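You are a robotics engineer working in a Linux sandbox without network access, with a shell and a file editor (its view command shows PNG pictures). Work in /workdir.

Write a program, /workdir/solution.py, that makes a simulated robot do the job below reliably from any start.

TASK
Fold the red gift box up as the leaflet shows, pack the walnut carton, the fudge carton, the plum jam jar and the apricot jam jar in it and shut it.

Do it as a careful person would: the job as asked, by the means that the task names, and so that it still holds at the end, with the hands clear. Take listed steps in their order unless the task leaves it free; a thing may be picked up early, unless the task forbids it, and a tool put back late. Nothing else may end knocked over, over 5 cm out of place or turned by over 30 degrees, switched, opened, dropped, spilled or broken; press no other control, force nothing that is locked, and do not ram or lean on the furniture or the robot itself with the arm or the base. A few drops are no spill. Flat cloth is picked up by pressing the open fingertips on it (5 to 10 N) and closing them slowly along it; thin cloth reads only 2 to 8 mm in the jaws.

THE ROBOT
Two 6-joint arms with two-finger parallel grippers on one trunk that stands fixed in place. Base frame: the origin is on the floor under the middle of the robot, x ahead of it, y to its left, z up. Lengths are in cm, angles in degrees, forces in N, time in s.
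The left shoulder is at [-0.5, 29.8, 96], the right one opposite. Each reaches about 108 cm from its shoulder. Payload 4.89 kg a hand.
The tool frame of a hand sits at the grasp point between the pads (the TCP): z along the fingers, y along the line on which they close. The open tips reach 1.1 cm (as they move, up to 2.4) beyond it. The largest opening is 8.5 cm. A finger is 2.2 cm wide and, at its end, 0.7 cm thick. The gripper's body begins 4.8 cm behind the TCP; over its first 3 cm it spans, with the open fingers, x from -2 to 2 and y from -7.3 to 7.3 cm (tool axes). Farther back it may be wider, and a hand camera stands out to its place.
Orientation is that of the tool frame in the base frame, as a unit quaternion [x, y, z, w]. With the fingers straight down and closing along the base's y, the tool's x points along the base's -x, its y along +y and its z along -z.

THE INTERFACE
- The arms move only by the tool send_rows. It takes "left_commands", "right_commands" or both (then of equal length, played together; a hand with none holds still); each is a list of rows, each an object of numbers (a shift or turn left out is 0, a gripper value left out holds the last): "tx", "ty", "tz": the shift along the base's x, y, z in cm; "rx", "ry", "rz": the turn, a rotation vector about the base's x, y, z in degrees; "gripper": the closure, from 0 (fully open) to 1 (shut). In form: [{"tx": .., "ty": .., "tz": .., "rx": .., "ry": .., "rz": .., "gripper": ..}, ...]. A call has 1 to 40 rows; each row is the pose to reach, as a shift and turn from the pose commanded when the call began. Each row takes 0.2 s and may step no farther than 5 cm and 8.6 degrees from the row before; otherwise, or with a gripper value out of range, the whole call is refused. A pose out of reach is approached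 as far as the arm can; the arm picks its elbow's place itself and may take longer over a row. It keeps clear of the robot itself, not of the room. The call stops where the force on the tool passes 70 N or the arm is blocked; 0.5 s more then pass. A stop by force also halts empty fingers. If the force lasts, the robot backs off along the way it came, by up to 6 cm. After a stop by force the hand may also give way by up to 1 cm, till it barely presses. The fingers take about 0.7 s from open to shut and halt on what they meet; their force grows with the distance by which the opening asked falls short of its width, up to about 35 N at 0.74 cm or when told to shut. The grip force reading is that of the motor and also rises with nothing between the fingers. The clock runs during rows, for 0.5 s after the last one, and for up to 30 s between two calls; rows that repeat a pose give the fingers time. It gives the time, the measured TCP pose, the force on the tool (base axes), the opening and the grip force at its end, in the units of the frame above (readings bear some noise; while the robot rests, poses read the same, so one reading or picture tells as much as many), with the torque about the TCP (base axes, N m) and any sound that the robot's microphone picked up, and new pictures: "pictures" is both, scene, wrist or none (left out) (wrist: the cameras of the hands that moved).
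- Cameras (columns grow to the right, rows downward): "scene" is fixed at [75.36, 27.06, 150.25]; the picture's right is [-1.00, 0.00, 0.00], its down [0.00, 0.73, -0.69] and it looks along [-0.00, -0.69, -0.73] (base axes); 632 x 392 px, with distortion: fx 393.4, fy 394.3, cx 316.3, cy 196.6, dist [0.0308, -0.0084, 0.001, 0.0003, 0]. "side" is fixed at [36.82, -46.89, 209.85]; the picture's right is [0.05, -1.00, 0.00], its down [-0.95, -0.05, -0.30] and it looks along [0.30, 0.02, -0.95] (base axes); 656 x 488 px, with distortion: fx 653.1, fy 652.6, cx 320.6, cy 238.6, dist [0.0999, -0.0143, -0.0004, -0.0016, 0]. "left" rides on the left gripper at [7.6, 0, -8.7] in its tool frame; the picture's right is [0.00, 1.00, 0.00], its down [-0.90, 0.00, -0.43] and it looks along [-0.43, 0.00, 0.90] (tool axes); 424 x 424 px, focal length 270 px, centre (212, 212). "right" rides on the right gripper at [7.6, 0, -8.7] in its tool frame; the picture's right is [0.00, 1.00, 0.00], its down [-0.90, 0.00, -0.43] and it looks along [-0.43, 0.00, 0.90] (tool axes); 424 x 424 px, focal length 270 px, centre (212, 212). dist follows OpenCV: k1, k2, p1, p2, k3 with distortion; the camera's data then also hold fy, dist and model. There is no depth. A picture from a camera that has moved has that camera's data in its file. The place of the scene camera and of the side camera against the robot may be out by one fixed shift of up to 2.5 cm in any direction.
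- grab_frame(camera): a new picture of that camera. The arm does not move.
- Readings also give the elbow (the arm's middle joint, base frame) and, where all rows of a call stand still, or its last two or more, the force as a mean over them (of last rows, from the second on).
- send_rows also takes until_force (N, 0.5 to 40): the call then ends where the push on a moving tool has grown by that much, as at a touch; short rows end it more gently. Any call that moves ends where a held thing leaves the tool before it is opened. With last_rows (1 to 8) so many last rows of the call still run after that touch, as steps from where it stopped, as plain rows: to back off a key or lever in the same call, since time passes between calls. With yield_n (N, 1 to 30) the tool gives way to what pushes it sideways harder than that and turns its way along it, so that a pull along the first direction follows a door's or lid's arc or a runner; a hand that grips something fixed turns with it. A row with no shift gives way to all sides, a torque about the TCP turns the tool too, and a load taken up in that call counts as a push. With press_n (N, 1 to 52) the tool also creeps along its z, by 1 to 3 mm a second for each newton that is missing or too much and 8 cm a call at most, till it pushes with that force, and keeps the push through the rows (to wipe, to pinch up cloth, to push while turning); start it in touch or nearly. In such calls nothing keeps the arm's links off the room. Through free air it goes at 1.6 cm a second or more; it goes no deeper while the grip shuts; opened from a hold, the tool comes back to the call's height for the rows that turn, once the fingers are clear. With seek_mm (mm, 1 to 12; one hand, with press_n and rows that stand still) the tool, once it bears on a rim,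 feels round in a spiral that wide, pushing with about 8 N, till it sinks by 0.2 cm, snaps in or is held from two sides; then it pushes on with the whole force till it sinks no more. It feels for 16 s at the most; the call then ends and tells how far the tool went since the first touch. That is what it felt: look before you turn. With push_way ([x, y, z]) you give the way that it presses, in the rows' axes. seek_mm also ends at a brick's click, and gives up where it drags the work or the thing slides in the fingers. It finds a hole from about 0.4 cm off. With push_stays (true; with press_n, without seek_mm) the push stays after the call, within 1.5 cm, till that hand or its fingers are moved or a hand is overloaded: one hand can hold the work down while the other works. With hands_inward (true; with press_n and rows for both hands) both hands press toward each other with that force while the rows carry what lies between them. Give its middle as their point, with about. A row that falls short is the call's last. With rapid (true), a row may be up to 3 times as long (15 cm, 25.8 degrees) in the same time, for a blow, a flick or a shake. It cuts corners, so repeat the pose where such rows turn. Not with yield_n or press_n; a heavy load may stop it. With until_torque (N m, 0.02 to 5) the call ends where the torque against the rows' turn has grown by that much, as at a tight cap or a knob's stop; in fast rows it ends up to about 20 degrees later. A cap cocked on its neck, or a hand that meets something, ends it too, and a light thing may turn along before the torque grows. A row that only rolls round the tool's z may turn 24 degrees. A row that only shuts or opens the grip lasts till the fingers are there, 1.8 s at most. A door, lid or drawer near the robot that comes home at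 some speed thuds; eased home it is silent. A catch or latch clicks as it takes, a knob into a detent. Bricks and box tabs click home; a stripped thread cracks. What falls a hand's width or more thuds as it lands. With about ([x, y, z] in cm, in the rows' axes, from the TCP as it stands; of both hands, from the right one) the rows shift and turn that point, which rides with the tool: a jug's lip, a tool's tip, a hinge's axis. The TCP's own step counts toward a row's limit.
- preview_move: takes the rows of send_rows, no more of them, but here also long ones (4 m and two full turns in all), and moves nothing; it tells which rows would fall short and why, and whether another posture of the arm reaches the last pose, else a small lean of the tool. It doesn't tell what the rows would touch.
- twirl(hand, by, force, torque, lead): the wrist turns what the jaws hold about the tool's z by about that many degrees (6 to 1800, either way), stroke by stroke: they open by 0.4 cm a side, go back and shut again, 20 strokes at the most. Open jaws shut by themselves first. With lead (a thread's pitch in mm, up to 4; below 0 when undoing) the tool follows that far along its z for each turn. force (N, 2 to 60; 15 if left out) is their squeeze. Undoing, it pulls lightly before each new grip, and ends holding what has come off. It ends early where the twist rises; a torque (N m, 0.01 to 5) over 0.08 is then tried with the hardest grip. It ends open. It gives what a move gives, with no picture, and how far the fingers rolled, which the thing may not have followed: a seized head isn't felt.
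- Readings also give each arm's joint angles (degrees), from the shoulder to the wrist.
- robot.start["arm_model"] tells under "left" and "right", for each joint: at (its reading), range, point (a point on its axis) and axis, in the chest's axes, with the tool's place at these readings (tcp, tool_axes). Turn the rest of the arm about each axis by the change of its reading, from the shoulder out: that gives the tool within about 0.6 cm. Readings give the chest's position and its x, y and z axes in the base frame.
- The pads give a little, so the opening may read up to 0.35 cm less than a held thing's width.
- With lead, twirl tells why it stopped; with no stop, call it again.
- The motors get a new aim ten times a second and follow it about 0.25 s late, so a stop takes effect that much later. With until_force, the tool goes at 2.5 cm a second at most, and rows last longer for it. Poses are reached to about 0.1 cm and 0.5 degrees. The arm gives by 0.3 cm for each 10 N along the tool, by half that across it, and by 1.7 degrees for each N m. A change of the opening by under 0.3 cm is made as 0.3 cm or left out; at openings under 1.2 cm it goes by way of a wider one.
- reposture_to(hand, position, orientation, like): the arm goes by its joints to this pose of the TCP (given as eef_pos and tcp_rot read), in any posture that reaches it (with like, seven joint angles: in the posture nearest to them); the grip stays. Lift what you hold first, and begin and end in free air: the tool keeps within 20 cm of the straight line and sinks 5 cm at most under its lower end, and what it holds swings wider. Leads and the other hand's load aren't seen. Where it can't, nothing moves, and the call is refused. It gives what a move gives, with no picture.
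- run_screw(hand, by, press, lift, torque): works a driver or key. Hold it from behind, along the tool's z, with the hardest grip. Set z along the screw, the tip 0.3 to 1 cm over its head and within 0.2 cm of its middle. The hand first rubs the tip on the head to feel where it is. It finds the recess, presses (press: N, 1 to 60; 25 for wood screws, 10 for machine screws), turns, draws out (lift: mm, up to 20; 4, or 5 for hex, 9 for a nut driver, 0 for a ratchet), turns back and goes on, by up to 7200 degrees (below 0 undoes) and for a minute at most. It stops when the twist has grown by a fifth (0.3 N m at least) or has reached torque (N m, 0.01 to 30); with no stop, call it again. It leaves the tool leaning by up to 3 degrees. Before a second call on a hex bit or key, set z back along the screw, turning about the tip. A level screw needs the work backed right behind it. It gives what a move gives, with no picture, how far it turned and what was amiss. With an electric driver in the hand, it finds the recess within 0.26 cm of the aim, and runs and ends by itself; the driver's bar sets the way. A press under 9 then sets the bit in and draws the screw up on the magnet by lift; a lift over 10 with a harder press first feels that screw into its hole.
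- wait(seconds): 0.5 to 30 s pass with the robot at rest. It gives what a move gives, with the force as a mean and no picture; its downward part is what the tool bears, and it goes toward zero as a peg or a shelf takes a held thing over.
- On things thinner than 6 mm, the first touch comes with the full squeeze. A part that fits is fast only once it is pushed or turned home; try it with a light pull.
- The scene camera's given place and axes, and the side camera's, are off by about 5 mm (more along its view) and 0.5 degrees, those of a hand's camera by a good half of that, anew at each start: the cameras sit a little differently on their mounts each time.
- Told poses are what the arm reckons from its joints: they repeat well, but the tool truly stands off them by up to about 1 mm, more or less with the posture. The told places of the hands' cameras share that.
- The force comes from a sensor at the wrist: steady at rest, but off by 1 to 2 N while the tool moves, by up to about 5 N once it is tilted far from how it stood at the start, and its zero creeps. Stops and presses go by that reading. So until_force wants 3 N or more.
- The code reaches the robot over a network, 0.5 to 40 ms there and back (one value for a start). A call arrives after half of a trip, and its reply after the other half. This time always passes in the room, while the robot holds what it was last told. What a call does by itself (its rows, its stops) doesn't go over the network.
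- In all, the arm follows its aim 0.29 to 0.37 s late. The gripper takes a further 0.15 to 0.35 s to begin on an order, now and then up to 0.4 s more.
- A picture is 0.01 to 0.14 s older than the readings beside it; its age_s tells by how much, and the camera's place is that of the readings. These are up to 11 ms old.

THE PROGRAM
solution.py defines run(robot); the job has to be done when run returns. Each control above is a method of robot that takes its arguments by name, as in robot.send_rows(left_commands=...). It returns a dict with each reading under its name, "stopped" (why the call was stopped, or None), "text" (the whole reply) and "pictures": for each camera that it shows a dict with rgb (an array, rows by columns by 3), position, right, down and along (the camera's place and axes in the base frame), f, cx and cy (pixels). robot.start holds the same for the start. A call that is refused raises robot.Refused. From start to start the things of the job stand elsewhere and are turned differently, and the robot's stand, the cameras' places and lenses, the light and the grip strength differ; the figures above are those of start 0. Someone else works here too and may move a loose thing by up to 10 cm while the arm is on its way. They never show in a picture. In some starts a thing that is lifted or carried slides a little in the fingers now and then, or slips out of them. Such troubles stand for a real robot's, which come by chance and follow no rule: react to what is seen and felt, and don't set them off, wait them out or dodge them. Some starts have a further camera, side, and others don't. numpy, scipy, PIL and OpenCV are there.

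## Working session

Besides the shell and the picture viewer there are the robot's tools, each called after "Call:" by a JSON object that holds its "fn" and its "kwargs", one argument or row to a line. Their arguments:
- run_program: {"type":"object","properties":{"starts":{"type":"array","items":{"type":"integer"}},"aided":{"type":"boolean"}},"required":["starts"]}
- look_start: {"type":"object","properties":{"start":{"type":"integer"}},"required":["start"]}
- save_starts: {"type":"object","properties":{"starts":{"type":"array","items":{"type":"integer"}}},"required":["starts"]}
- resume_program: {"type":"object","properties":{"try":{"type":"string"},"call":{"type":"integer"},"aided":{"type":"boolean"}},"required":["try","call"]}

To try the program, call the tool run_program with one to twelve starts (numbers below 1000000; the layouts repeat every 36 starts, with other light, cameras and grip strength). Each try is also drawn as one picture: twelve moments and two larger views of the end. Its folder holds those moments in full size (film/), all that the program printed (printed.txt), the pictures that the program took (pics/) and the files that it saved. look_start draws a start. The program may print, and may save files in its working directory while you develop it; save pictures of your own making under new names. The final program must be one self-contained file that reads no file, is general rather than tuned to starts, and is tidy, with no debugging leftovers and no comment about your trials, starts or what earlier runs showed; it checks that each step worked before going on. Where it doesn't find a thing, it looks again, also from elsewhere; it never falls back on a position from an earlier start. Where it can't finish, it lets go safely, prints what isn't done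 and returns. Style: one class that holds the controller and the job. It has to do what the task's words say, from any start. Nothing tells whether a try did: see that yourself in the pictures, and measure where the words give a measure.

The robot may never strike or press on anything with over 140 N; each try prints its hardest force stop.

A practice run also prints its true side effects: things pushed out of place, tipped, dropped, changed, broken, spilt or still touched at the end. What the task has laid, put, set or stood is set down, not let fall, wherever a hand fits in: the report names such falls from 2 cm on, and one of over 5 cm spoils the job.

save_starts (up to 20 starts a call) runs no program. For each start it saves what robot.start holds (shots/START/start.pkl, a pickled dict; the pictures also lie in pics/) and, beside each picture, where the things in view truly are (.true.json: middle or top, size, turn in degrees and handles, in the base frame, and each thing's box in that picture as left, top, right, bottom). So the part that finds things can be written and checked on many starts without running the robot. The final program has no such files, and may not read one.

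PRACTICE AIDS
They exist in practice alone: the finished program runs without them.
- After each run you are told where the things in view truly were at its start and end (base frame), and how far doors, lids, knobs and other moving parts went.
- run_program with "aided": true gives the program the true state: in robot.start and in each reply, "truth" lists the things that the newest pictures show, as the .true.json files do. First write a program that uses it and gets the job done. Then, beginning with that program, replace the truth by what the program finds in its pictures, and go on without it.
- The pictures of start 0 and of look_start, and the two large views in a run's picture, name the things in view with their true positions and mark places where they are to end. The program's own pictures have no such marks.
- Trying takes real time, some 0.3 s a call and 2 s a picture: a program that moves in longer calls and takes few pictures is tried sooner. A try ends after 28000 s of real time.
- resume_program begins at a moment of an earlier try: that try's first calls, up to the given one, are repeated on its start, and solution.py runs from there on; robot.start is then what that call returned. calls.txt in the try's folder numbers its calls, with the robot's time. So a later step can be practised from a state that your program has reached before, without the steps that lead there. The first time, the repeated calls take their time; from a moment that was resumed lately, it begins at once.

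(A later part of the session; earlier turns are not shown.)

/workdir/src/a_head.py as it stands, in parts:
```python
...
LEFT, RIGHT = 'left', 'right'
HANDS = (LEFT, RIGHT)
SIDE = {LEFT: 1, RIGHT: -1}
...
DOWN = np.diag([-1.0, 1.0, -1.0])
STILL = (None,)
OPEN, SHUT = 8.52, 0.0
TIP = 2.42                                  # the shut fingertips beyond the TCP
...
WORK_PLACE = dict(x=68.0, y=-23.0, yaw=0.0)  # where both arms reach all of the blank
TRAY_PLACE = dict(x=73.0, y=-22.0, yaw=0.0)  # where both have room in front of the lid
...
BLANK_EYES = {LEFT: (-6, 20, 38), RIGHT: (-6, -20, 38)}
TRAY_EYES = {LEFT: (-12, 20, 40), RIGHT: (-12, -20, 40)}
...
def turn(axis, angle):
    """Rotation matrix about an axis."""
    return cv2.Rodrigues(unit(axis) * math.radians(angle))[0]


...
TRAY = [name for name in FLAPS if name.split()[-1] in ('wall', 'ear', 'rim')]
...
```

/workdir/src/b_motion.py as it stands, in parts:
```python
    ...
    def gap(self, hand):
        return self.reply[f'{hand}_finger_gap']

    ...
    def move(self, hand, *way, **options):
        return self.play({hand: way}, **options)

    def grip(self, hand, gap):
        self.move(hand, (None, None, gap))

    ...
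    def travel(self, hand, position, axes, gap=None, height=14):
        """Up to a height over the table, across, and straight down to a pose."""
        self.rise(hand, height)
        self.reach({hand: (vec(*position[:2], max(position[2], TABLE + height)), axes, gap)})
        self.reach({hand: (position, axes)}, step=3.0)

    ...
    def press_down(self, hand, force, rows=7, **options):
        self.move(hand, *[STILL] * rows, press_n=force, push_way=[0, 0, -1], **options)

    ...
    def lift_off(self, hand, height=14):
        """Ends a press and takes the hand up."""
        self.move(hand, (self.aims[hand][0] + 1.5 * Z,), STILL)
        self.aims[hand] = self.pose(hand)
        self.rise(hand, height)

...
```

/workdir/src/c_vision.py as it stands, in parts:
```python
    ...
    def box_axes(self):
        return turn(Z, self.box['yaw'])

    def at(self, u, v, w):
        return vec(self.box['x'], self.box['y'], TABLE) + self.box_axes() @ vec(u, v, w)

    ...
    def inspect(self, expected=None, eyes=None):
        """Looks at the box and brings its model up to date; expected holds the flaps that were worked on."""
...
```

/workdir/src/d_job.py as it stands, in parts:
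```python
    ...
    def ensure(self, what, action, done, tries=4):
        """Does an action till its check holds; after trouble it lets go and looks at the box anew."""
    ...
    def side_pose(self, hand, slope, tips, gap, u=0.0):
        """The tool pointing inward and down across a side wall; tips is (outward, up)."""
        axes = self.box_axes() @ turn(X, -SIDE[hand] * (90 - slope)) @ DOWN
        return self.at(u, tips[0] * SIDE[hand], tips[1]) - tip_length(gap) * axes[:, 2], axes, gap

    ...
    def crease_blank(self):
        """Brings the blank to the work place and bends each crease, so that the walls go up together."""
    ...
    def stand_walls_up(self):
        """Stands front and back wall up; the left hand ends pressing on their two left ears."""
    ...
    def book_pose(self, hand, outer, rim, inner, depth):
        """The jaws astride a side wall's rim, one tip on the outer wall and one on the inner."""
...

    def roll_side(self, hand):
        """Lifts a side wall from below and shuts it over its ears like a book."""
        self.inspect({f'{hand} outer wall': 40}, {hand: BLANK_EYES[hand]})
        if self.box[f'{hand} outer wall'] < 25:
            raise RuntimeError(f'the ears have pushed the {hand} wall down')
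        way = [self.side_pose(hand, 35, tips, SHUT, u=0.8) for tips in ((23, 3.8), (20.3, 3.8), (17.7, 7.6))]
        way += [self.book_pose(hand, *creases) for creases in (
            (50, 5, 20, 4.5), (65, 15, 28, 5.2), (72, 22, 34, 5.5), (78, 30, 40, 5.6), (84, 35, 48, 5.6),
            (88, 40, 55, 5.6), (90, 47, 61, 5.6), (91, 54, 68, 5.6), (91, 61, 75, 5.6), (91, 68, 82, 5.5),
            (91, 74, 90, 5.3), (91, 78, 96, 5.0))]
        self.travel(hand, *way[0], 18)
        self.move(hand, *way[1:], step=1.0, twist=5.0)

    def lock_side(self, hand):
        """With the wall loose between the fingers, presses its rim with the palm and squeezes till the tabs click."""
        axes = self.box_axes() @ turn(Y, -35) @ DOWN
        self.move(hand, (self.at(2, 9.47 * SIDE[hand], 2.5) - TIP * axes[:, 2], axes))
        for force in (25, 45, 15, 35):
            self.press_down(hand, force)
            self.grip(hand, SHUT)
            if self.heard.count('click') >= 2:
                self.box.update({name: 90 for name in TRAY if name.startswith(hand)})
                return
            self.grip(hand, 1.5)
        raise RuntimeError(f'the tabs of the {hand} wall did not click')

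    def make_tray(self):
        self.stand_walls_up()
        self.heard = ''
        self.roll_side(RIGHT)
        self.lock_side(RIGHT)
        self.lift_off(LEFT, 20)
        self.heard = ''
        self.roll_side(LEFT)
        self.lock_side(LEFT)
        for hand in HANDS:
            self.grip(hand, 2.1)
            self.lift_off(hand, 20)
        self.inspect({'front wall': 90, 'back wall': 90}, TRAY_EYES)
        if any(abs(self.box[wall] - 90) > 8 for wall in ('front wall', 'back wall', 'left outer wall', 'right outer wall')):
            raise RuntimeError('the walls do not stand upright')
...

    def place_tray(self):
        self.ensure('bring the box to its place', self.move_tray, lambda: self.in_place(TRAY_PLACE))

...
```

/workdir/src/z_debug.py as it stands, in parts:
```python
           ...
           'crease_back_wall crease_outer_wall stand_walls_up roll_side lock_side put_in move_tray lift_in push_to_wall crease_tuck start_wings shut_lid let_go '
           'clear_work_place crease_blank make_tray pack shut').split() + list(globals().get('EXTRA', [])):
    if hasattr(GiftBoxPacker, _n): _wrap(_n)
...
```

```bash
cd /workdir; cat tools/build.py; cat tools/lg.sh; cat tools/sum.py; ls runs | tail -20
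```

```text
"""build.py [final] | build.py resume RUN CALL 'code'"""
import sys,pickle,py_compile
S=lambda n:open(f'/workdir/src/{n}.py').read()
src=''.join(S(n) for n in('a_head','b_motion','c_vision','d_job'))
import re,ast,builtins,symtable
init=src[src.index('def __init__'):]; init=init[:init.index('\n\n')]
known=set(re.findall(r'    def (\w+)',src))|set(re.findall(r'self\.(\w+) =',init)); used=set(re.findall(r'self\.(\w+)',src))
if used-known: sys.exit(f'UNKNOWN ATTR {used-known}')
if known-used-{'run','__init__'}: print('unused:',{k for k in known-used-{'run','__init__'} if len(re.findall(r'\b'+k+r'\b',src))<2})
def walk(t):
    yield from (x.get_name() for x in t.get_symbols() if x.is_global() and x.is_referenced())
    for c in t.get_children(): yield from walk(c)
top=symtable.symtable(src,'s','exec'); g={x.get_name() for x in top.get_symbols() if x.is_assigned() or x.is_imported() or x.is_namespace()}
ref=set(walk(top))
if ref-g-set(dir(builtins)): sys.exit(f'UNKNOWN NAME {ref-g-set(dir(builtins))}')
if g-ref-{'run'}: print('unused globals:',g-ref-{'run'})
if sys.argv[1:2]==['resume']:
    st=pickle.load(open(f'/workdir/runs/{sys.argv[2]}/states.pkl','rb')); c=int(sys.argv[3])
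    src+=f"\nRESUME={dict(call=c,state=st[max(k for k in st if k<=c)],code=sys.argv[4])!r}\n"
if sys.argv[1:2]!=['final']: src+=S('z_debug')
open('/workdir/solution.py','w').write(src); py_compile.compile('/workdir/solution.py',doraise=True)
#!/bin/bash
# short log of a run
cd /workdir; for r in "$@"; do echo "== $r"; grep -v '   \. ' runs/$r/log.txt | cut -c1-230; done
"""sum.py PREFIX : one short block a run"""
import sys,glob,re,collections
for d in sorted(sum([glob.glob(f'/workdir/runs/{a}*') for a in sys.argv[1:]],[])):
    try: L=open(d+'/log.txt').read().split('\n')
    except OSError: print(d,'no log'); continue
    steps=[l.split('> ')[1].split()[0] for l in L if ' > ' in l]; c=collections.Counter(steps)
    norm=dict(lift_inner_wall=2,fold_back_ear=2,fold_front_ear=2,crease_outer_wall=2,roll_side=2,put_in=4,lift_in=4,push_to_wall=2)
    sees=[l for l in L if ' SEE ' in l]; ag=[float(l.split()[3]) for l in sees]
    print('==',d.split('/')[-1],L[-2].split()[:2],'last:',steps[-1:],'extra:',{k:v for k,v in c.items() if v>norm.get(k,1) and k not in('pick','put_aside')},'aside',c['put_aside'],'minagree',min(ag or [0]))
    for l in L:
        if '!!' in l: print('   ',l[:150])
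    if sees: print('   ',sees[-1][:170])
046_start3
047_start3
048_start3
049_start19
049_start27
049_start44
049_start5
049_start52
049_start85
050_start19
050_start27
050_start44
050_start5
051_start44
052_start44
053_start27
054_start44
055_start44
056_start44
057_start44
```

```bash
cd /workdir
python3 - <<'EOF'
p='src/d_job.py'; s=open(p).read()
a=s.index("    def roll_side(self, hand):"); b=s.index("    def place_tray(self):")
new='''    def roll_side(self, hand):
        """Lifts a side wall from below and shuts it over its ears like a book, the rim's crease first."""
        self.inspect({f'{hand} outer wall': 40}, {hand: BLANK_EYES[hand]})
        if self.box[f'{hand} outer wall'] < 25:
            raise RuntimeError(f'the ears have pushed the {hand} wall down')
        way = [self.side_pose(hand, 35, tips, SHUT, u=0.8) for tips in ((23, 3.8), (19.5, 3.8), (16.5, 6.3))]
        way += [self.book_pose(hand, *creases) for creases in (
            (55, 3, 17, 1.8), (75, 3, 17, 1.6), (90, 5, 17, 1.5), (91, 25, 20, 1.5), (91, 50, 20, 1.7),
            (91, 72, 22, 2.0), (91, 88, 25, 2.5), (91, 88, 32, 4.0), (91, 88, 42, 5.0), (91, 88, 52, 5.3),
            (91, 68, 82, 5.5), (91, 74, 90, 5.3), (91, 78, 96, 5.0))]
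        self.travel(hand, *way[0], 18)
        self.move(hand, *way[1:], step=1.0, twist=5.0)

    def wall_pose(self, hand, u, w, lean):
        """The jaws astride a finished side wall."""
        axes = self.box_axes() @ turn(Y, -lean) @ DOWN
        return self.at(u, 9.47 * SIDE[hand], w) - TIP * axes[:, 2], axes

    def lock_side(self, hand):
        """Squeezes a side wall shut, eases the grip and presses its rim with the palm till both tabs click."""
        self.heard = ''
        for _ in range(3):
            self.move(hand, self.wall_pose(hand, 2, 2.7, 35))
            self.grip(hand, SHUT)
            self.grip(hand, 0.85)
            for force in (20, 35, 50):
                self.press_down(hand, force)
                if self.heard.count('click') >= 2:
                    self.grip(hand, SHUT)
                    self.locked.update({name: 90.0 for name in TRAY if name.startswith(hand)})
                    self.box.update(self.locked)
                    return
            self.grip(hand, 1.5)
        raise RuntimeError(f'the tabs of the {hand} wall did not click')

    def take_right_wall(self):
        position, axes = self.wall_pose(RIGHT, -1, 4.5, 20)
        self.travel(RIGHT, position + 4 * Z, axes, 3.6, 22)
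        if self.move(RIGHT, (position,), until_force=6):
            raise RuntimeError('the fingers met the rim')
        self.grip(RIGHT, SHUT)
        if not 0.5 < self.gap(RIGHT) < 1.4:
            raise RuntimeError('the right wall is not between the fingers')

    def slide_tray(self, place):
        """Takes the tray by its right wall to a place and keeps hold of it."""
        self.take_right_wall()
        self.box.update(place)
        self.move(RIGHT, self.wall_pose(RIGHT, -1, 4.5, 20), STILL, step=1.0, twist=3.0)

    def close_right_side(self):
        self.crease_blank()
        self.stand_walls_up()
        self.roll_side(RIGHT)
        self.lock_side(RIGHT)
        self.lift_off(LEFT, 20)

    def close_left_side(self):
        if self.gap(RIGHT) > 1.4:
            self.slide_tray(WORK_PLACE)
        self.roll_side(LEFT)
        self.lock_side(LEFT)
        for hand in HANDS:
            self.grip(hand, 2.1)
            self.lift_off(hand, 20)

    def make_tray(self):
        self.ensure('lock the right wall', self.close_right_side, lambda: 'right rim' in self.locked)
        self.ensure('lock the left wall', self.close_left_side, lambda: 'left rim' in self.locked)
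        self.inspect({'front wall': 90, 'back wall': 90}, TRAY_EYES)
        if any(abs(self.box[wall] - 90) > 8 for wall in ('front wall', 'back wall')):
            raise RuntimeError('the walls do not stand upright')
        self.locked = dict.fromkeys(TRAY, 90.0)

    def move_tray(self):
        self.slide_tray(TRAY_PLACE)
        self.grip(RIGHT, 2.6)
        self.lift_off(RIGHT, 20)
        self.inspect()

'''
s=s[:a]+new+s[b:]
open(p,'w').write(s)
p='src/z_debug.py'; s=open(p).read()
s=s.replace("'clear_work_place crease_blank make_tray pack shut'","'clear_work_place crease_blank make_tray pack shut close_right_side close_left_side'")
open(p,'w').write(s)
EOF
python3 tools/build.py; nproc
```

```text
unused: set()
2
```

Call:
{"fn": "run_program", "kwargs": {
  "starts": [19,27,44,5,106,117],
  "aided": true
}}

```text
start 19: the program ran to its end; ended at 999 s after 551 calls; force stops 0; side effects: none; picture: runs/058_start19/film.png
truly, at the start (base frame, cm): red gift box middle [72.6, -30.6, 74.1], turned -108.0 degrees; walnut carton middle [103.0, -18.1, 75.1], turned -109.0 degrees; red gift box inside top [73.0, -30.7, 74.3], turned -108.0 degrees; fudge carton middle [91.6, -55.6, 75.1], turned -88.0 degrees; plum jam jar middle [70.0, 0.6, 76.0], turned -116.0 degrees; apricot jam jar middle [80.8, -60.4, 76.0], turned -129.0 degrees; red gift box left front ear middle [67.5, -16.1, 74.1], turned to -0.0 degrees (shut 90.0, open 0.0); jar lid middle [72.5, 12.0, 75.3], turned 0.0 degrees; red gift box left inner wall middle [78.9, -11.2, 74.1], turned to 0.0 degrees (shut 90.0, open 0.0); red gift box left wall top middle [77.8, -14.6, 74.1], turned to 0.0 degrees (shut 90.0, open 0.0); red gift box right front ear middle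 [60.0, -39.4, 74.1], turned to -0.0 degrees (shut 90.0, open 0.0); red gift box left outer wall middle [76.6, -18.1, 74.1], turned to 0.0 degrees (shut 90.0, open 0.0); red gift box front wall middle [63.6, -27.7, 74.1], turned to 0.0 degrees (shut 90.0, open 0.0); red gift box right inner wall middle [66.3, -50.0, 74.1], turned to 0.0 degrees (shut 90.0, open 0.0); red gift box right wall top middle [67.4, -46.6, 74.1], turned to 0.0 degrees (shut 90.0, open 0.0); airlock cap middle [83.5, 8.5, 74.8], turned 0.0 degrees
truly, at the end (base frame, cm): red gift box middle [68.0, -25.5, 77.9], turned -78.0 degrees; walnut carton middle [65.2, -69.0, 75.1], turned -90.0 degrees; red gift box inside top [68.4, -25.4, 77.8], turned -78.0 degrees; fudge carton middle [91.6, -55.6, 75.1], turned -88.0 degrees; plum jam jar middle [74.3, -78.1, 76.0], turned -147.0 degrees; apricot jam jar middle [65.3, -78.0, 76.0], turned -129.0 degrees; red gift box right front ear middle [68.1, -35.8, 84.8], turned to 76.4 degrees (shut 90.0, open 0.0); red gift box right wall top middle [74.3, -37.3, 82.8], turned to 32.4 degrees (shut 90.0, open 0.0); red gift box right inner wall middle [74.8, -34.2, 84.3], turned to 57.7 degrees (shut 90.0, open 0.0); red gift box right outer wall middle [72.1, -36.2, 80.3], turned to 62.4 degrees (shut 90.0, open 0.0); red gift box front wall middle [63.4, -26.4, 85.0], turned to 54.8 degrees (shut 90.0, open 0.0); jar lid middle [72.5, 12.0, 75.3], turned 0.0 degrees; red gift box right back ear middle [78.0, -34.2, 76.7], turned to 66.4 degrees (shut 90.0, open 0.0); airlock float middle [83.5, 15.5, 75.7], turned 0.0 degrees; red gift box left inner wall middle [69.9, -8.8, 84.6], turned to 15.4 degrees (shut 90.0, open 0.0); airlock cap middle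 [83.5, 8.5, 74.8], turned 0.0 degrees
truly, parts that move: red gift box left front ear turns from 90 (shut) to 0 (open) degrees: -0 at the start, -0 to 113 on the way, 66.5 at the end; red gift box left inner wall turns from 90 (shut) to 0 (open) degrees: 0 at the start, 0 to 39.2 on the way, 15.4 at the end; red gift box left wall top turns from 90 (shut) to 0 (open) degrees: 0 at the start, -0.1 to 8.3 on the way, 0.7 at the end; red gift box right front ear turns from 90 (shut) to 0 (open) degrees: -0 at the start, -0 to 130.4 on the way, 76.4 at the end; red gift box left outer wall turns from 90 (shut) to 0 (open) degrees: 0 at the start, -0.1 to 103.4 on the way, 49.4 at the end; red gift box front wall turns from 90 (shut) to 0 (open) degrees: 0 at the start, 0 to 104.6 on the way, 54.8 at the end; red gift box right inner wall turns from 90 (shut) to 0 (open) degrees: 0 at the start, -0.1 to 121.1 on the way, 57.7 at the end; red gift box right wall top turns from 90 (shut) to 0 (open) degrees: 0 at the start, -0.1 to 71.7 on the way, 32.4 at the end
#348 !! lock_side right the tabs of the right wall did not click
#424 !! lock_side right the tabs of the right wall did not click
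#477 !! lock_side right the tabs of the right wall did not click
#515 !! inspect the box does not look as it should
#530 !! inspect the box does not look as it should
#545 !! inspect the box does not look as it should
Stopped: the box does not look as it should. Not done: folding the box up, packing, shutting the box.

start 27: the program ran to its end; ended at 780 s after 426 calls; force stops 1, the hardest at 70 N; side effects: none; picture: runs/058_start27/film.png
truly, at the start (base frame, cm): red gift box middle [73.6, -31.2, 74.1], turned -70.0 degrees; walnut carton middle [91.4, -7.9, 75.1], turned -100.0 degrees; red gift box inside top [74.0, -31.1, 74.3], turned -70.0 degrees; fudge carton middle [88.5, -59.0, 75.1], turned -111.0 degrees; plum jam jar middle [76.5, -1.2, 76.0], turned -120.0 degrees; apricot jam jar middle [76.9, -65.4, 76.0], turned -119.0 degrees; stoneware weight middle [70.5, 41.0, 75.4], turned 0.0 degrees; red gift box right front ear middle [69.1, -45.9, 74.1], turned to -0.0 degrees (shut 90.0, open 0.0); airlock body middle [81.5, 41.0, 77.7], turned 0.0 degrees; red gift box front wall middle [64.8, -34.4, 74.1], turned to 0.0 degrees (shut 90.0, open 0.0); airlock holder middle [81.5, 41.0, 75.0], turned 0.0 degrees; red gift box right wall top middle [79.4, -47.0, 74.1], turned to 0.0 degrees (shut 90.0, open 0.0); red gift box right inner wall middle [80.6, -50.3, 74.1], turned to 0.0 degrees (shut 90.0, open 0.0); red gift box right outer wall middle [78.1, -43.6, 74.1], turned to 0.0 degrees (shut 90.0, open 0.0); sauerkraut jar middle [77.5, 27.0, 80.2], turned -90.0 degrees; red gift box left front ear middle [60.7, -22.8, 74.1], turned to -0.0 degrees (shut 90.0, open 0.0)
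truly, at the end (base frame, cm): red gift box middle [69.4, -23.6, 78.2], turned -88.0 degrees; walnut carton middle [65.0, -69.0, 75.1], turned -90.0 degrees; red gift box inside top [69.8, -23.6, 78.0], turned -88.0 degrees; fudge carton middle [88.5, -59.0, 75.1], turned -111.0 degrees; plum jam jar middle [74.2, -78.0, 76.0], turned -148.0 degrees; apricot jam jar middle [65.3, -78.0, 76.0], turned -119.0 degrees; red gift box right front ear middle [68.0, -34.0, 85.1], turned to 72.2 degrees (shut 90.0, open 0.0); red gift box right wall top middle [73.9, -36.5, 82.8], turned to 32.4 degrees (shut 90.0, open 0.0); red gift box right inner wall middle [75.1, -33.6, 84.3], turned to 56.0 degrees (shut 90.0, open 0.0); sauerkraut jar middle [77.5, 27.0, 80.2], turned -90.0 degrees; red gift box right outer wall middle [71.7, -35.0, 80.4], turned to 61.3 degrees (shut 90.0, open 0.0); jar lid middle [72.5, 12.0, 75.3], turned 0.0 degrees; red gift box front wall middle [65.0, -23.8, 85.5], turned to 54.3 degrees (shut 90.0, open 0.0); red gift box right back ear middle [77.6, -33.8, 76.7], turned to 69.8 degrees (shut 90.0, open 0.0); airlock float middle [83.5, 15.5, 75.7], turned 0.0 degrees; red gift box left inner wall middle [73.7, -6.5, 83.9], turned to 13.9 degrees (shut 90.0, open 0.0)
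truly, parts that move: red gift box right front ear turns from 90 (shut) to 0 (open) degrees: -0 at the start, -0 to 122.7 on the way, 72.2 at the end; red gift box front wall turns from 90 (shut) to 0 (open) degrees: 0 at the start, 0 to 104.9 on the way, 54.3 at the end; red gift box right wall top turns from 90 (shut) to 0 (open) degrees: 0 at the start, -0.2 to 70.6 on the way, 32.4 at the end; red gift box right inner wall turns from 90 (shut) to 0 (open) degrees: 0 at the start, 0 to 119 on the way, 56 at the end; red gift box right outer wall turns from 90 (shut) to 0 (open) degrees: 0 at the start, -0.1 to 105.4 on the way, 61.3 at the end; red gift box left front ear turns from 90 (shut) to 0 (open) degrees: -0 at the start, -0 to 105.4 on the way, 59.9 at the end; red gift box left wall top turns from 90 (shut) to 0 (open) degrees: 0 at the start, -0.2 to 8.6 on the way, -0.2 at the end; red gift box left inner wall turns from 90 (shut) to 0 (open) degrees: 0 at the start, 0 to 38.8 on the way, 13.9 at the end
#279 !! crease_outer_wall left the arm met something
#351 !! lock_side right the tabs of the right wall did not click
#390 !! inspect the box does not look as it should
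#405 !! inspect the box does not look as it should
#420 !! inspect the box does not look as it should
Stopped: the box does not look as it should. Not done: folding the box up, packing, shutting the box.

start 44: the program ran to its end; ended at 693 s after 404 calls; force stops 0; side effects: none; picture: runs/058_start44/film.png
truly, at the start (base frame, cm): red gift box middle [73.9, -27.1, 74.1], turned -86.0 degrees; walnut carton middle [95.7, -5.0, 75.1], turned -100.0 degrees; red gift box inside top [74.3, -27.1, 74.3], turned -86.0 degrees; fudge carton middle [90.4, -54.8, 75.1], turned -83.0 degrees; plum jam jar middle [87.0, 1.2, 76.0], turned -74.0 degrees; apricot jam jar middle [84.7, -65.2, 76.0], turned -66.0 degrees; red gift box right front ear middle [65.4, -39.9, 74.1], turned to -0.0 degrees (shut 90.0, open 0.0); red gift box front wall middle [64.5, -27.7, 74.1], turned to 0.0 degrees (shut 90.0, open 0.0); red gift box right wall top middle [75.0, -43.8, 74.1], turned to 0.0 degrees (shut 90.0, open 0.0); red gift box right outer wall middle [74.8, -40.2, 74.1], turned to 0.0 degrees (shut 90.0, open 0.0); red gift box right inner wall middle [75.2, -47.4, 74.1], turned to 0.0 degrees (shut 90.0, open 0.0); jar lid middle [72.5, 12.0, 75.3], turned 0.0 degrees; red gift box left inner wall middle [72.6, -6.8, 74.1], turned to 0.0 degrees (shut 90.0, open 0.0); red gift box left front ear middle [63.8, -15.5, 74.1], turned to -0.0 degrees (shut 90.0, open 0.0); red gift box left wall top middle [72.8, -10.3, 74.1], turned to 0.0 degrees (shut 90.0, open 0.0); red gift box right back ear middle [84.0, -38.7, 74.1], turned to 0.0 degrees (shut 90.0, open 0.0)
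truly, at the end (base frame, cm): red gift box middle [68.7, -24.9, 77.9], turned -78.0 degrees; walnut carton middle [64.9, -68.9, 75.1], turned -90.0 degrees; red gift box inside top [69.1, -24.8, 77.8], turned -78.0 degrees; fudge carton middle [90.4, -54.8, 75.1], turned -83.0 degrees; plum jam jar middle [65.2, -78.0, 76.0], turned -101.0 degrees; apricot jam jar middle [84.7, -65.2, 76.0], turned -66.0 degrees; red gift box right front ear middle [68.7, -35.2, 84.8], turned to 77.7 degrees (shut 90.0, open 0.0); red gift box right wall top middle [75.1, -36.6, 82.9], turned to 32.2 degrees (shut 90.0, open 0.0); sauerkraut jar middle [77.5, 27.0, 80.2], turned -90.0 degrees; red gift box right inner wall middle [75.7, -33.5, 84.4], turned to 54.8 degrees (shut 90.0, open 0.0); red gift box right outer wall middle [72.8, -35.6, 80.3], turned to 63.3 degrees (shut 90.0, open 0.0); red gift box front wall middle [64.0, -25.9, 85.0], turned to 53.3 degrees (shut 90.0, open 0.0); jar lid middle [72.5, 12.0, 75.3], turned 0.0 degrees; red gift box right back ear middle [78.7, -33.4, 76.7], turned to 69.5 degrees (shut 90.0, open 0.0); airlock float middle [83.5, 15.5, 75.7], turned 0.0 degrees; red gift box left inner wall middle [70.5, -8.3, 84.6], turned to 15.1 degrees (shut 90.0, open 0.0)
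truly, parts that move: red gift box right front ear turns from 90 (shut) to 0 (open) degrees: -0 at the start, -0 to 132.4 on the way, 77.7 at the end; red gift box front wall turns from 90 (shut) to 0 (open) degrees: 0 at the start, 0 to 104.5 on the way, 53.3 at the end; red gift box right wall top turns from 90 (shut) to 0 (open) degrees: 0 at the start, -0.1 to 70.7 on the way, 32.2 at the end; red gift box right outer wall turns from 90 (shut) to 0 (open) degrees: 0 at the start, -0.1 to 108.7 on the way, 63.3 at the end; red gift box right inner wall turns from 90 (shut) to 0 (open) degrees: 0 at the start, 0 to 120.4 on the way, 54.8 at the end; red gift box left inner wall turns from 90 (shut) to 0 (open) degrees: 0 at the start, 0 to 38.9 on the way, 15.1 at the end; red gift box left front ear turns from 90 (shut) to 0 (open) degrees: -0 at the start, -0 to 112.7 on the way, 66.1 at the end; red gift box left wall top turns from 90 (shut) to 0 (open) degrees: 0 at the start, -0.2 to 8.3 on the way, 0.7 at the end
#327 !! lock_side right the tabs of the right wall did not click
#366 !! inspect the box does not look as it should
#381 !! inspect the box does not look as it should
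#398 !! inspect the box does not look as it should
Stopped: the box does not look as it should. Not done: folding the box up, packing, shutting the box.

start 5: the program ran to its end; ended at 709 s after 386 calls; force stops 0; side effects: none; picture: runs/058_start5/film.png
truly, at the start (base frame, cm): red gift box middle [78.5, -32.7, 74.1], turned -84.0 degrees; walnut carton middle [93.6, -10.3, 75.1], turned -119.0 degrees; red gift box inside top [78.9, -32.7, 74.3], turned -84.0 degrees; fudge carton middle [91.9, -55.1, 75.1], turned -90.0 degrees; plum jam jar middle [67.6, -5.0, 76.0], turned -73.0 degrees; apricot jam jar middle [76.8, -60.6, 76.0], turned -111.0 degrees; jar lid middle [72.5, 12.0, 75.3], turned 0.0 degrees; red gift box left inner wall middle [76.3, -12.5, 74.1], turned to 0.0 degrees (shut 90.0, open 0.0); red gift box left front ear middle [67.9, -21.5, 74.1], turned to -0.0 degrees (shut 90.0, open 0.0); red gift box left wall top middle [76.7, -16.0, 74.1], turned to 0.0 degrees (shut 90.0, open 0.0); airlock cap middle [83.5, 8.5, 74.8], turned 0.0 degrees; red gift box right front ear middle [70.6, -45.9, 74.1], turned to -0.0 degrees (shut 90.0, open 0.0); airlock float middle [83.5, 15.5, 75.7], turned 0.0 degrees; red gift box front wall middle [69.1, -33.7, 74.1], turned to 0.0 degrees (shut 90.0, open 0.0); red gift box left outer wall middle [77.1, -19.6, 74.1], turned to 0.0 degrees (shut 90.0, open 0.0); sauerkraut jar middle [77.5, 27.0, 80.2], turned -90.0 degrees
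truly, at the end (base frame, cm): red gift box middle [69.6, -23.7, 78.2], turned -88.0 degrees; walnut carton middle [64.7, -69.0, 75.1], turned -90.0 degrees; red gift box inside top [70.0, -23.6, 78.1], turned -88.0 degrees; fudge carton middle [91.9, -55.1, 75.1], turned -90.0 degrees; plum jam jar middle [74.1, -78.1, 76.0], turned -101.0 degrees; apricot jam jar middle [65.2, -77.9, 76.0], turned -111.0 degrees; red gift box right front ear middle [68.6, -34.3, 84.8], turned to 67.1 degrees (shut 90.0, open 0.0); red gift box right wall top middle [73.8, -37.4, 82.4], turned to 34.5 degrees (shut 90.0, open 0.0); red gift box right inner wall middle [75.1, -34.6, 83.9], turned to 62.0 degrees (shut 90.0, open 0.0); sauerkraut jar middle [77.5, 27.0, 80.2], turned -90.0 degrees; red gift box right outer wall middle [71.8, -35.4, 80.2], turned to 52.3 degrees (shut 90.0, open 0.0); jar lid middle [72.5, 12.0, 75.3], turned 0.0 degrees; red gift box front wall middle [65.8, -23.8, 85.5], turned to 60.8 degrees (shut 90.0, open 0.0); red gift box right back ear middle [77.4, -33.8, 77.1], turned to 70.3 degrees (shut 90.0, open 0.0); airlock float middle [83.5, 15.5, 75.7], turned 0.0 degrees; red gift box left inner wall middle [74.7, -7.5, 84.6], turned to 15.2 degrees (shut 90.0, open 0.0)
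truly, parts that move: red gift box left inner wall turns from 90 (shut) to 0 (open) degrees: 0 at the start, 0 to 37.9 on the way, 15.2 at the end; red gift box left front ear turns from 90 (shut) to 0 (open) degrees: -0 at the start, -0 to 110.9 on the way, 65.2 at the end; red gift box left wall top turns from 90 (shut) to 0 (open) degrees: 0 at the start, -0.1 to 8.8 on the way, 1.1 at the end; red gift box right front ear turns from 90 (shut) to 0 (open) degrees: -0 at the start, -0 to 108.7 on the way, 67.1 at the end; red gift box front wall turns from 90 (shut) to 0 (open) degrees: 0 at the start, 0 to 104.4 on the way, 60.8 at the end; red gift box left outer wall turns from 90 (shut) to 0 (open) degrees: 0 at the start, -0.1 to 102.8 on the way, 49.2 at the end; red gift box right inner wall turns from 90 (shut) to 0 (open) degrees: 0 at the start, 0 to 119.7 on the way, 62 at the end; red gift box right wall top turns from 90 (shut) to 0 (open) degrees: 0 at the start, -0.2 to 70.5 on the way, 34.5 at the end
#359 !! lock_side right the tabs of the right wall did not click
#380 !! inspect the box does not look as it should
Stopped: the box does not look as it should. Not done: folding the box up, packing, shutting the box.

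start 106: the program ran to its end; ended at 729 s after 416 calls; force stops 0; side effects: none; picture: runs/058_start106/film.png
truly, at the start (base frame, cm): red gift box middle [74.3, -34.9, 74.1], turned -86.0 degrees; walnut carton middle [91.6, -14.2, 75.1], turned -76.0 degrees; red gift box inside top [74.7, -34.9, 74.3], turned -86.0 degrees; fudge carton middle [89.5, -54.9, 75.1], turned -83.0 degrees; plum jam jar middle [68.1, -1.1, 76.0], turned -83.0 degrees; apricot jam jar middle [81.6, -61.8, 76.0], turned -70.0 degrees; red gift box right front ear middle [65.9, -47.8, 74.1], turned to -0.0 degrees (shut 90.0, open 0.0); red gift box front wall middle [64.9, -35.6, 74.1], turned to 0.0 degrees (shut 90.0, open 0.0); red gift box right outer wall middle [75.3, -48.1, 74.1], turned to 0.0 degrees (shut 90.0, open 0.0); red gift box right wall top middle [75.5, -51.7, 74.1], turned to 0.0 degrees (shut 90.0, open 0.0); red gift box right inner wall middle [75.8, -55.3, 74.1], turned to 0.0 degrees (shut 90.0, open 0.0); jar lid middle [72.5, 12.0, 75.3], turned 0.0 degrees; red gift box left front ear middle [64.1, -23.4, 74.1], turned to -0.0 degrees (shut 90.0, open 0.0); red gift box right back ear middle [84.5, -46.5, 74.1], turned to 0.0 degrees (shut 90.0, open 0.0); red gift box left inner wall middle [72.8, -14.6, 74.1], turned to 0.0 degrees (shut 90.0, open 0.0); red gift box left wall top middle [73.1, -18.2, 74.1], turned to 0.0 degrees (shut 90.0, open 0.0)
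truly, at the end (base frame, cm): red gift box middle [68.4, -24.9, 77.9], turned -77.0 degrees; walnut carton middle [64.9, -69.0, 75.1], turned -90.0 degrees; red gift box inside top [68.8, -24.8, 77.8], turned -77.0 degrees; fudge carton middle [89.5, -54.9, 75.1], turned -83.0 degrees; plum jam jar middle [65.1, -78.0, 76.0], turned -114.0 degrees; apricot jam jar middle [81.6, -61.8, 76.0], turned -70.0 degrees; red gift box right front ear middle [68.7, -35.2, 84.7], turned to 76.5 degrees (shut 90.0, open 0.0); red gift box right wall top middle [75.0, -36.6, 82.8], turned to 31.8 degrees (shut 90.0, open 0.0); sauerkraut jar middle [77.5, 27.0, 80.2], turned -90.0 degrees; red gift box right inner wall middle [75.5, -33.5, 84.3], turned to 57.7 degrees (shut 90.0, open 0.0); red gift box right outer wall middle [72.7, -35.6, 80.3], turned to 62.6 degrees (shut 90.0, open 0.0); red gift box front wall middle [63.8, -26.0, 85.0], turned to 54.8 degrees (shut 90.0, open 0.0); jar lid middle [72.5, 12.0, 75.3], turned 0.0 degrees; stoneware weight middle [70.5, 41.0, 75.4], turned 0.0 degrees; airlock body middle [81.5, 41.0, 77.7], turned 0.0 degrees; red gift box right back ear middle [78.6, -33.3, 76.7], turned to 68.7 degrees (shut 90.0, open 0.0)
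truly, parts that move: red gift box right front ear turns from 90 (shut) to 0 (open) degrees: -0 at the start, -0 to 130.3 on the way, 76.5 at the end; red gift box front wall turns from 90 (shut) to 0 (open) degrees: 0 at the start, 0 to 104.6 on the way, 54.8 at the end; red gift box right outer wall turns from 90 (shut) to 0 (open) degrees: 0 at the start, -0.1 to 107.5 on the way, 62.6 at the end; red gift box right wall top turns from 90 (shut) to 0 (open) degrees: 0 at the start, -0.1 to 69.6 on the way, 31.8 at the end; red gift box right inner wall turns from 90 (shut) to 0 (open) degrees: 0 at the start, 0 to 131.7 on the way, 57.7 at the end; red gift box left front ear turns from 90 (shut) to 0 (open) degrees: -0 at the start, -0 to 109.8 on the way, 64.4 at the end; red gift box right back ear turns from 90 (shut) to 0 (open) degrees: 0 at the start, 0 to 117.4 on the way, 68.7 at the end; red gift box left inner wall turns from 90 (shut) to 0 (open) degrees: 0 at the start, 0 to 38.2 on the way, 14.8 at the end
#341 !! lock_side right the tabs of the right wall did not click
#380 !! inspect the box does not look as it should
#395 !! inspect the box does not look as it should
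#410 !! inspect the box does not look as it should
Stopped: the box does not look as it should. Not done: folding the box up, packing, shutting the box.

start 117: the program ran to its end; ended at 753 s after 432 calls; force stops 0; side effects: none; picture: runs/058_start117/film.png
truly, at the start (base frame, cm): red gift box middle [77.2, -29.9, 74.1], turned -93.0 degrees; walnut carton middle [95.5, -11.0, 75.1], turned -116.0 degrees; red gift box inside top [77.6, -29.9, 74.3], turned -93.0 degrees; fudge carton middle [88.2, -58.6, 75.1], turned -120.0 degrees; plum jam jar middle [71.5, -2.5, 76.0], turned -71.0 degrees; apricot jam jar middle [74.4, -60.5, 76.0], turned -114.0 degrees; red gift box left front ear middle [68.6, -17.1, 74.1], turned to -0.0 degrees (shut 90.0, open 0.0); jar lid middle [72.5, 12.0, 75.3], turned 0.0 degrees; red gift box left inner wall middle [78.4, -9.5, 74.1], turned to 0.0 degrees (shut 90.0, open 0.0); red gift box left wall top middle [78.2, -13.1, 74.1], turned to 0.0 degrees (shut 90.0, open 0.0); red gift box right front ear middle [67.1, -41.5, 74.1], turned to -0.0 degrees (shut 90.0, open 0.0); red gift box left outer wall middle [78.0, -16.7, 74.1], turned to 0.0 degrees (shut 90.0, open 0.0); red gift box front wall middle [67.8, -29.3, 74.1], turned to 0.0 degrees (shut 90.0, open 0.0); airlock cap middle [83.5, 8.5, 74.8], turned 0.0 degrees; airlock float middle [83.5, 15.5, 75.7], turned 0.0 degrees
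truly, at the end (base frame, cm): red gift box middle [69.2, -23.1, 78.1], turned -86.0 degrees; walnut carton middle [65.0, -69.0, 75.1], turned -90.0 degrees; red gift box inside top [69.6, -23.1, 77.9], turned -86.0 degrees; fudge carton middle [88.2, -58.6, 75.1], turned -120.0 degrees; plum jam jar middle [74.2, -78.1, 76.0], turned -100.0 degrees; apricot jam jar middle [65.3, -78.0, 76.0], turned -114.0 degrees; red gift box right front ear middle [68.0, -33.4, 85.0], turned to 76.4 degrees (shut 90.0, open 0.0); red gift box right wall top middle [74.0, -35.7, 82.9], turned to 32.4 degrees (shut 90.0, open 0.0); sauerkraut jar middle [77.5, 27.0, 80.2], turned -90.0 degrees; red gift box right inner wall middle [75.0, -32.7, 84.3], turned to 55.7 degrees (shut 90.0, open 0.0); red gift box right outer wall middle [71.8, -34.3, 80.3], turned to 62.8 degrees (shut 90.0, open 0.0); jar lid middle [72.5, 12.0, 75.3], turned 0.0 degrees; red gift box front wall middle [64.6, -23.4, 85.2], turned to 53.3 degrees (shut 90.0, open 0.0); red gift box right back ear middle [77.8, -33.0, 76.7], turned to 70.4 degrees (shut 90.0, open 0.0); red gift box left inner wall middle [72.6, -5.4, 83.7], turned to 6.4 degrees (shut 90.0, open 0.0); airlock float middle [83.5, 15.5, 75.7], turned 0.0 degrees
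truly, parts that move: red gift box left front ear turns from 90 (shut) to 0 (open) degrees: -0 at the start, -0 to 138.4 on the way, 66.8 at the end; red gift box left inner wall turns from 90 (shut) to 0 (open) degrees: 0 at the start, -5 to 35.7 on the way, 6.4 at the end; red gift box left wall top turns from 90 (shut) to 0 (open) degrees: 0 at the start, -1.5 to 9.5 on the way, -0 at the end; red gift box right front ear turns from 90 (shut) to 0 (open) degrees: -0 at the start, -0 to 130.3 on the way, 76.4 at the end; red gift box left outer wall turns from 90 (shut) to 0 (open) degrees: 0 at the start, -0.1 to 113.1 on the way, 41.6 at the end; red gift box front wall turns from 90 (shut) to 0 (open) degrees: 0 at the start, 0 to 104.8 on the way, 53.3 at the end; red gift box right inner wall turns from 90 (shut) to 0 (open) degrees: 0 at the start, 0 to 119.3 on the way, 55.7 at the end; red gift box right wall top turns from 90 (shut) to 0 (open) degrees: 0 at the start, -0.2 to 70.5 on the way, 32.4 at the end
#358 !! lock_side right the tabs of the right wall did not click
#396 !! inspect the box does not look as it should
#411 !! inspect the box does not look as it should
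#426 !! inspect the box does not look as it should
Stopped: the box does not look as it should. Not done: folding the box up, packing, shutting the box.
```

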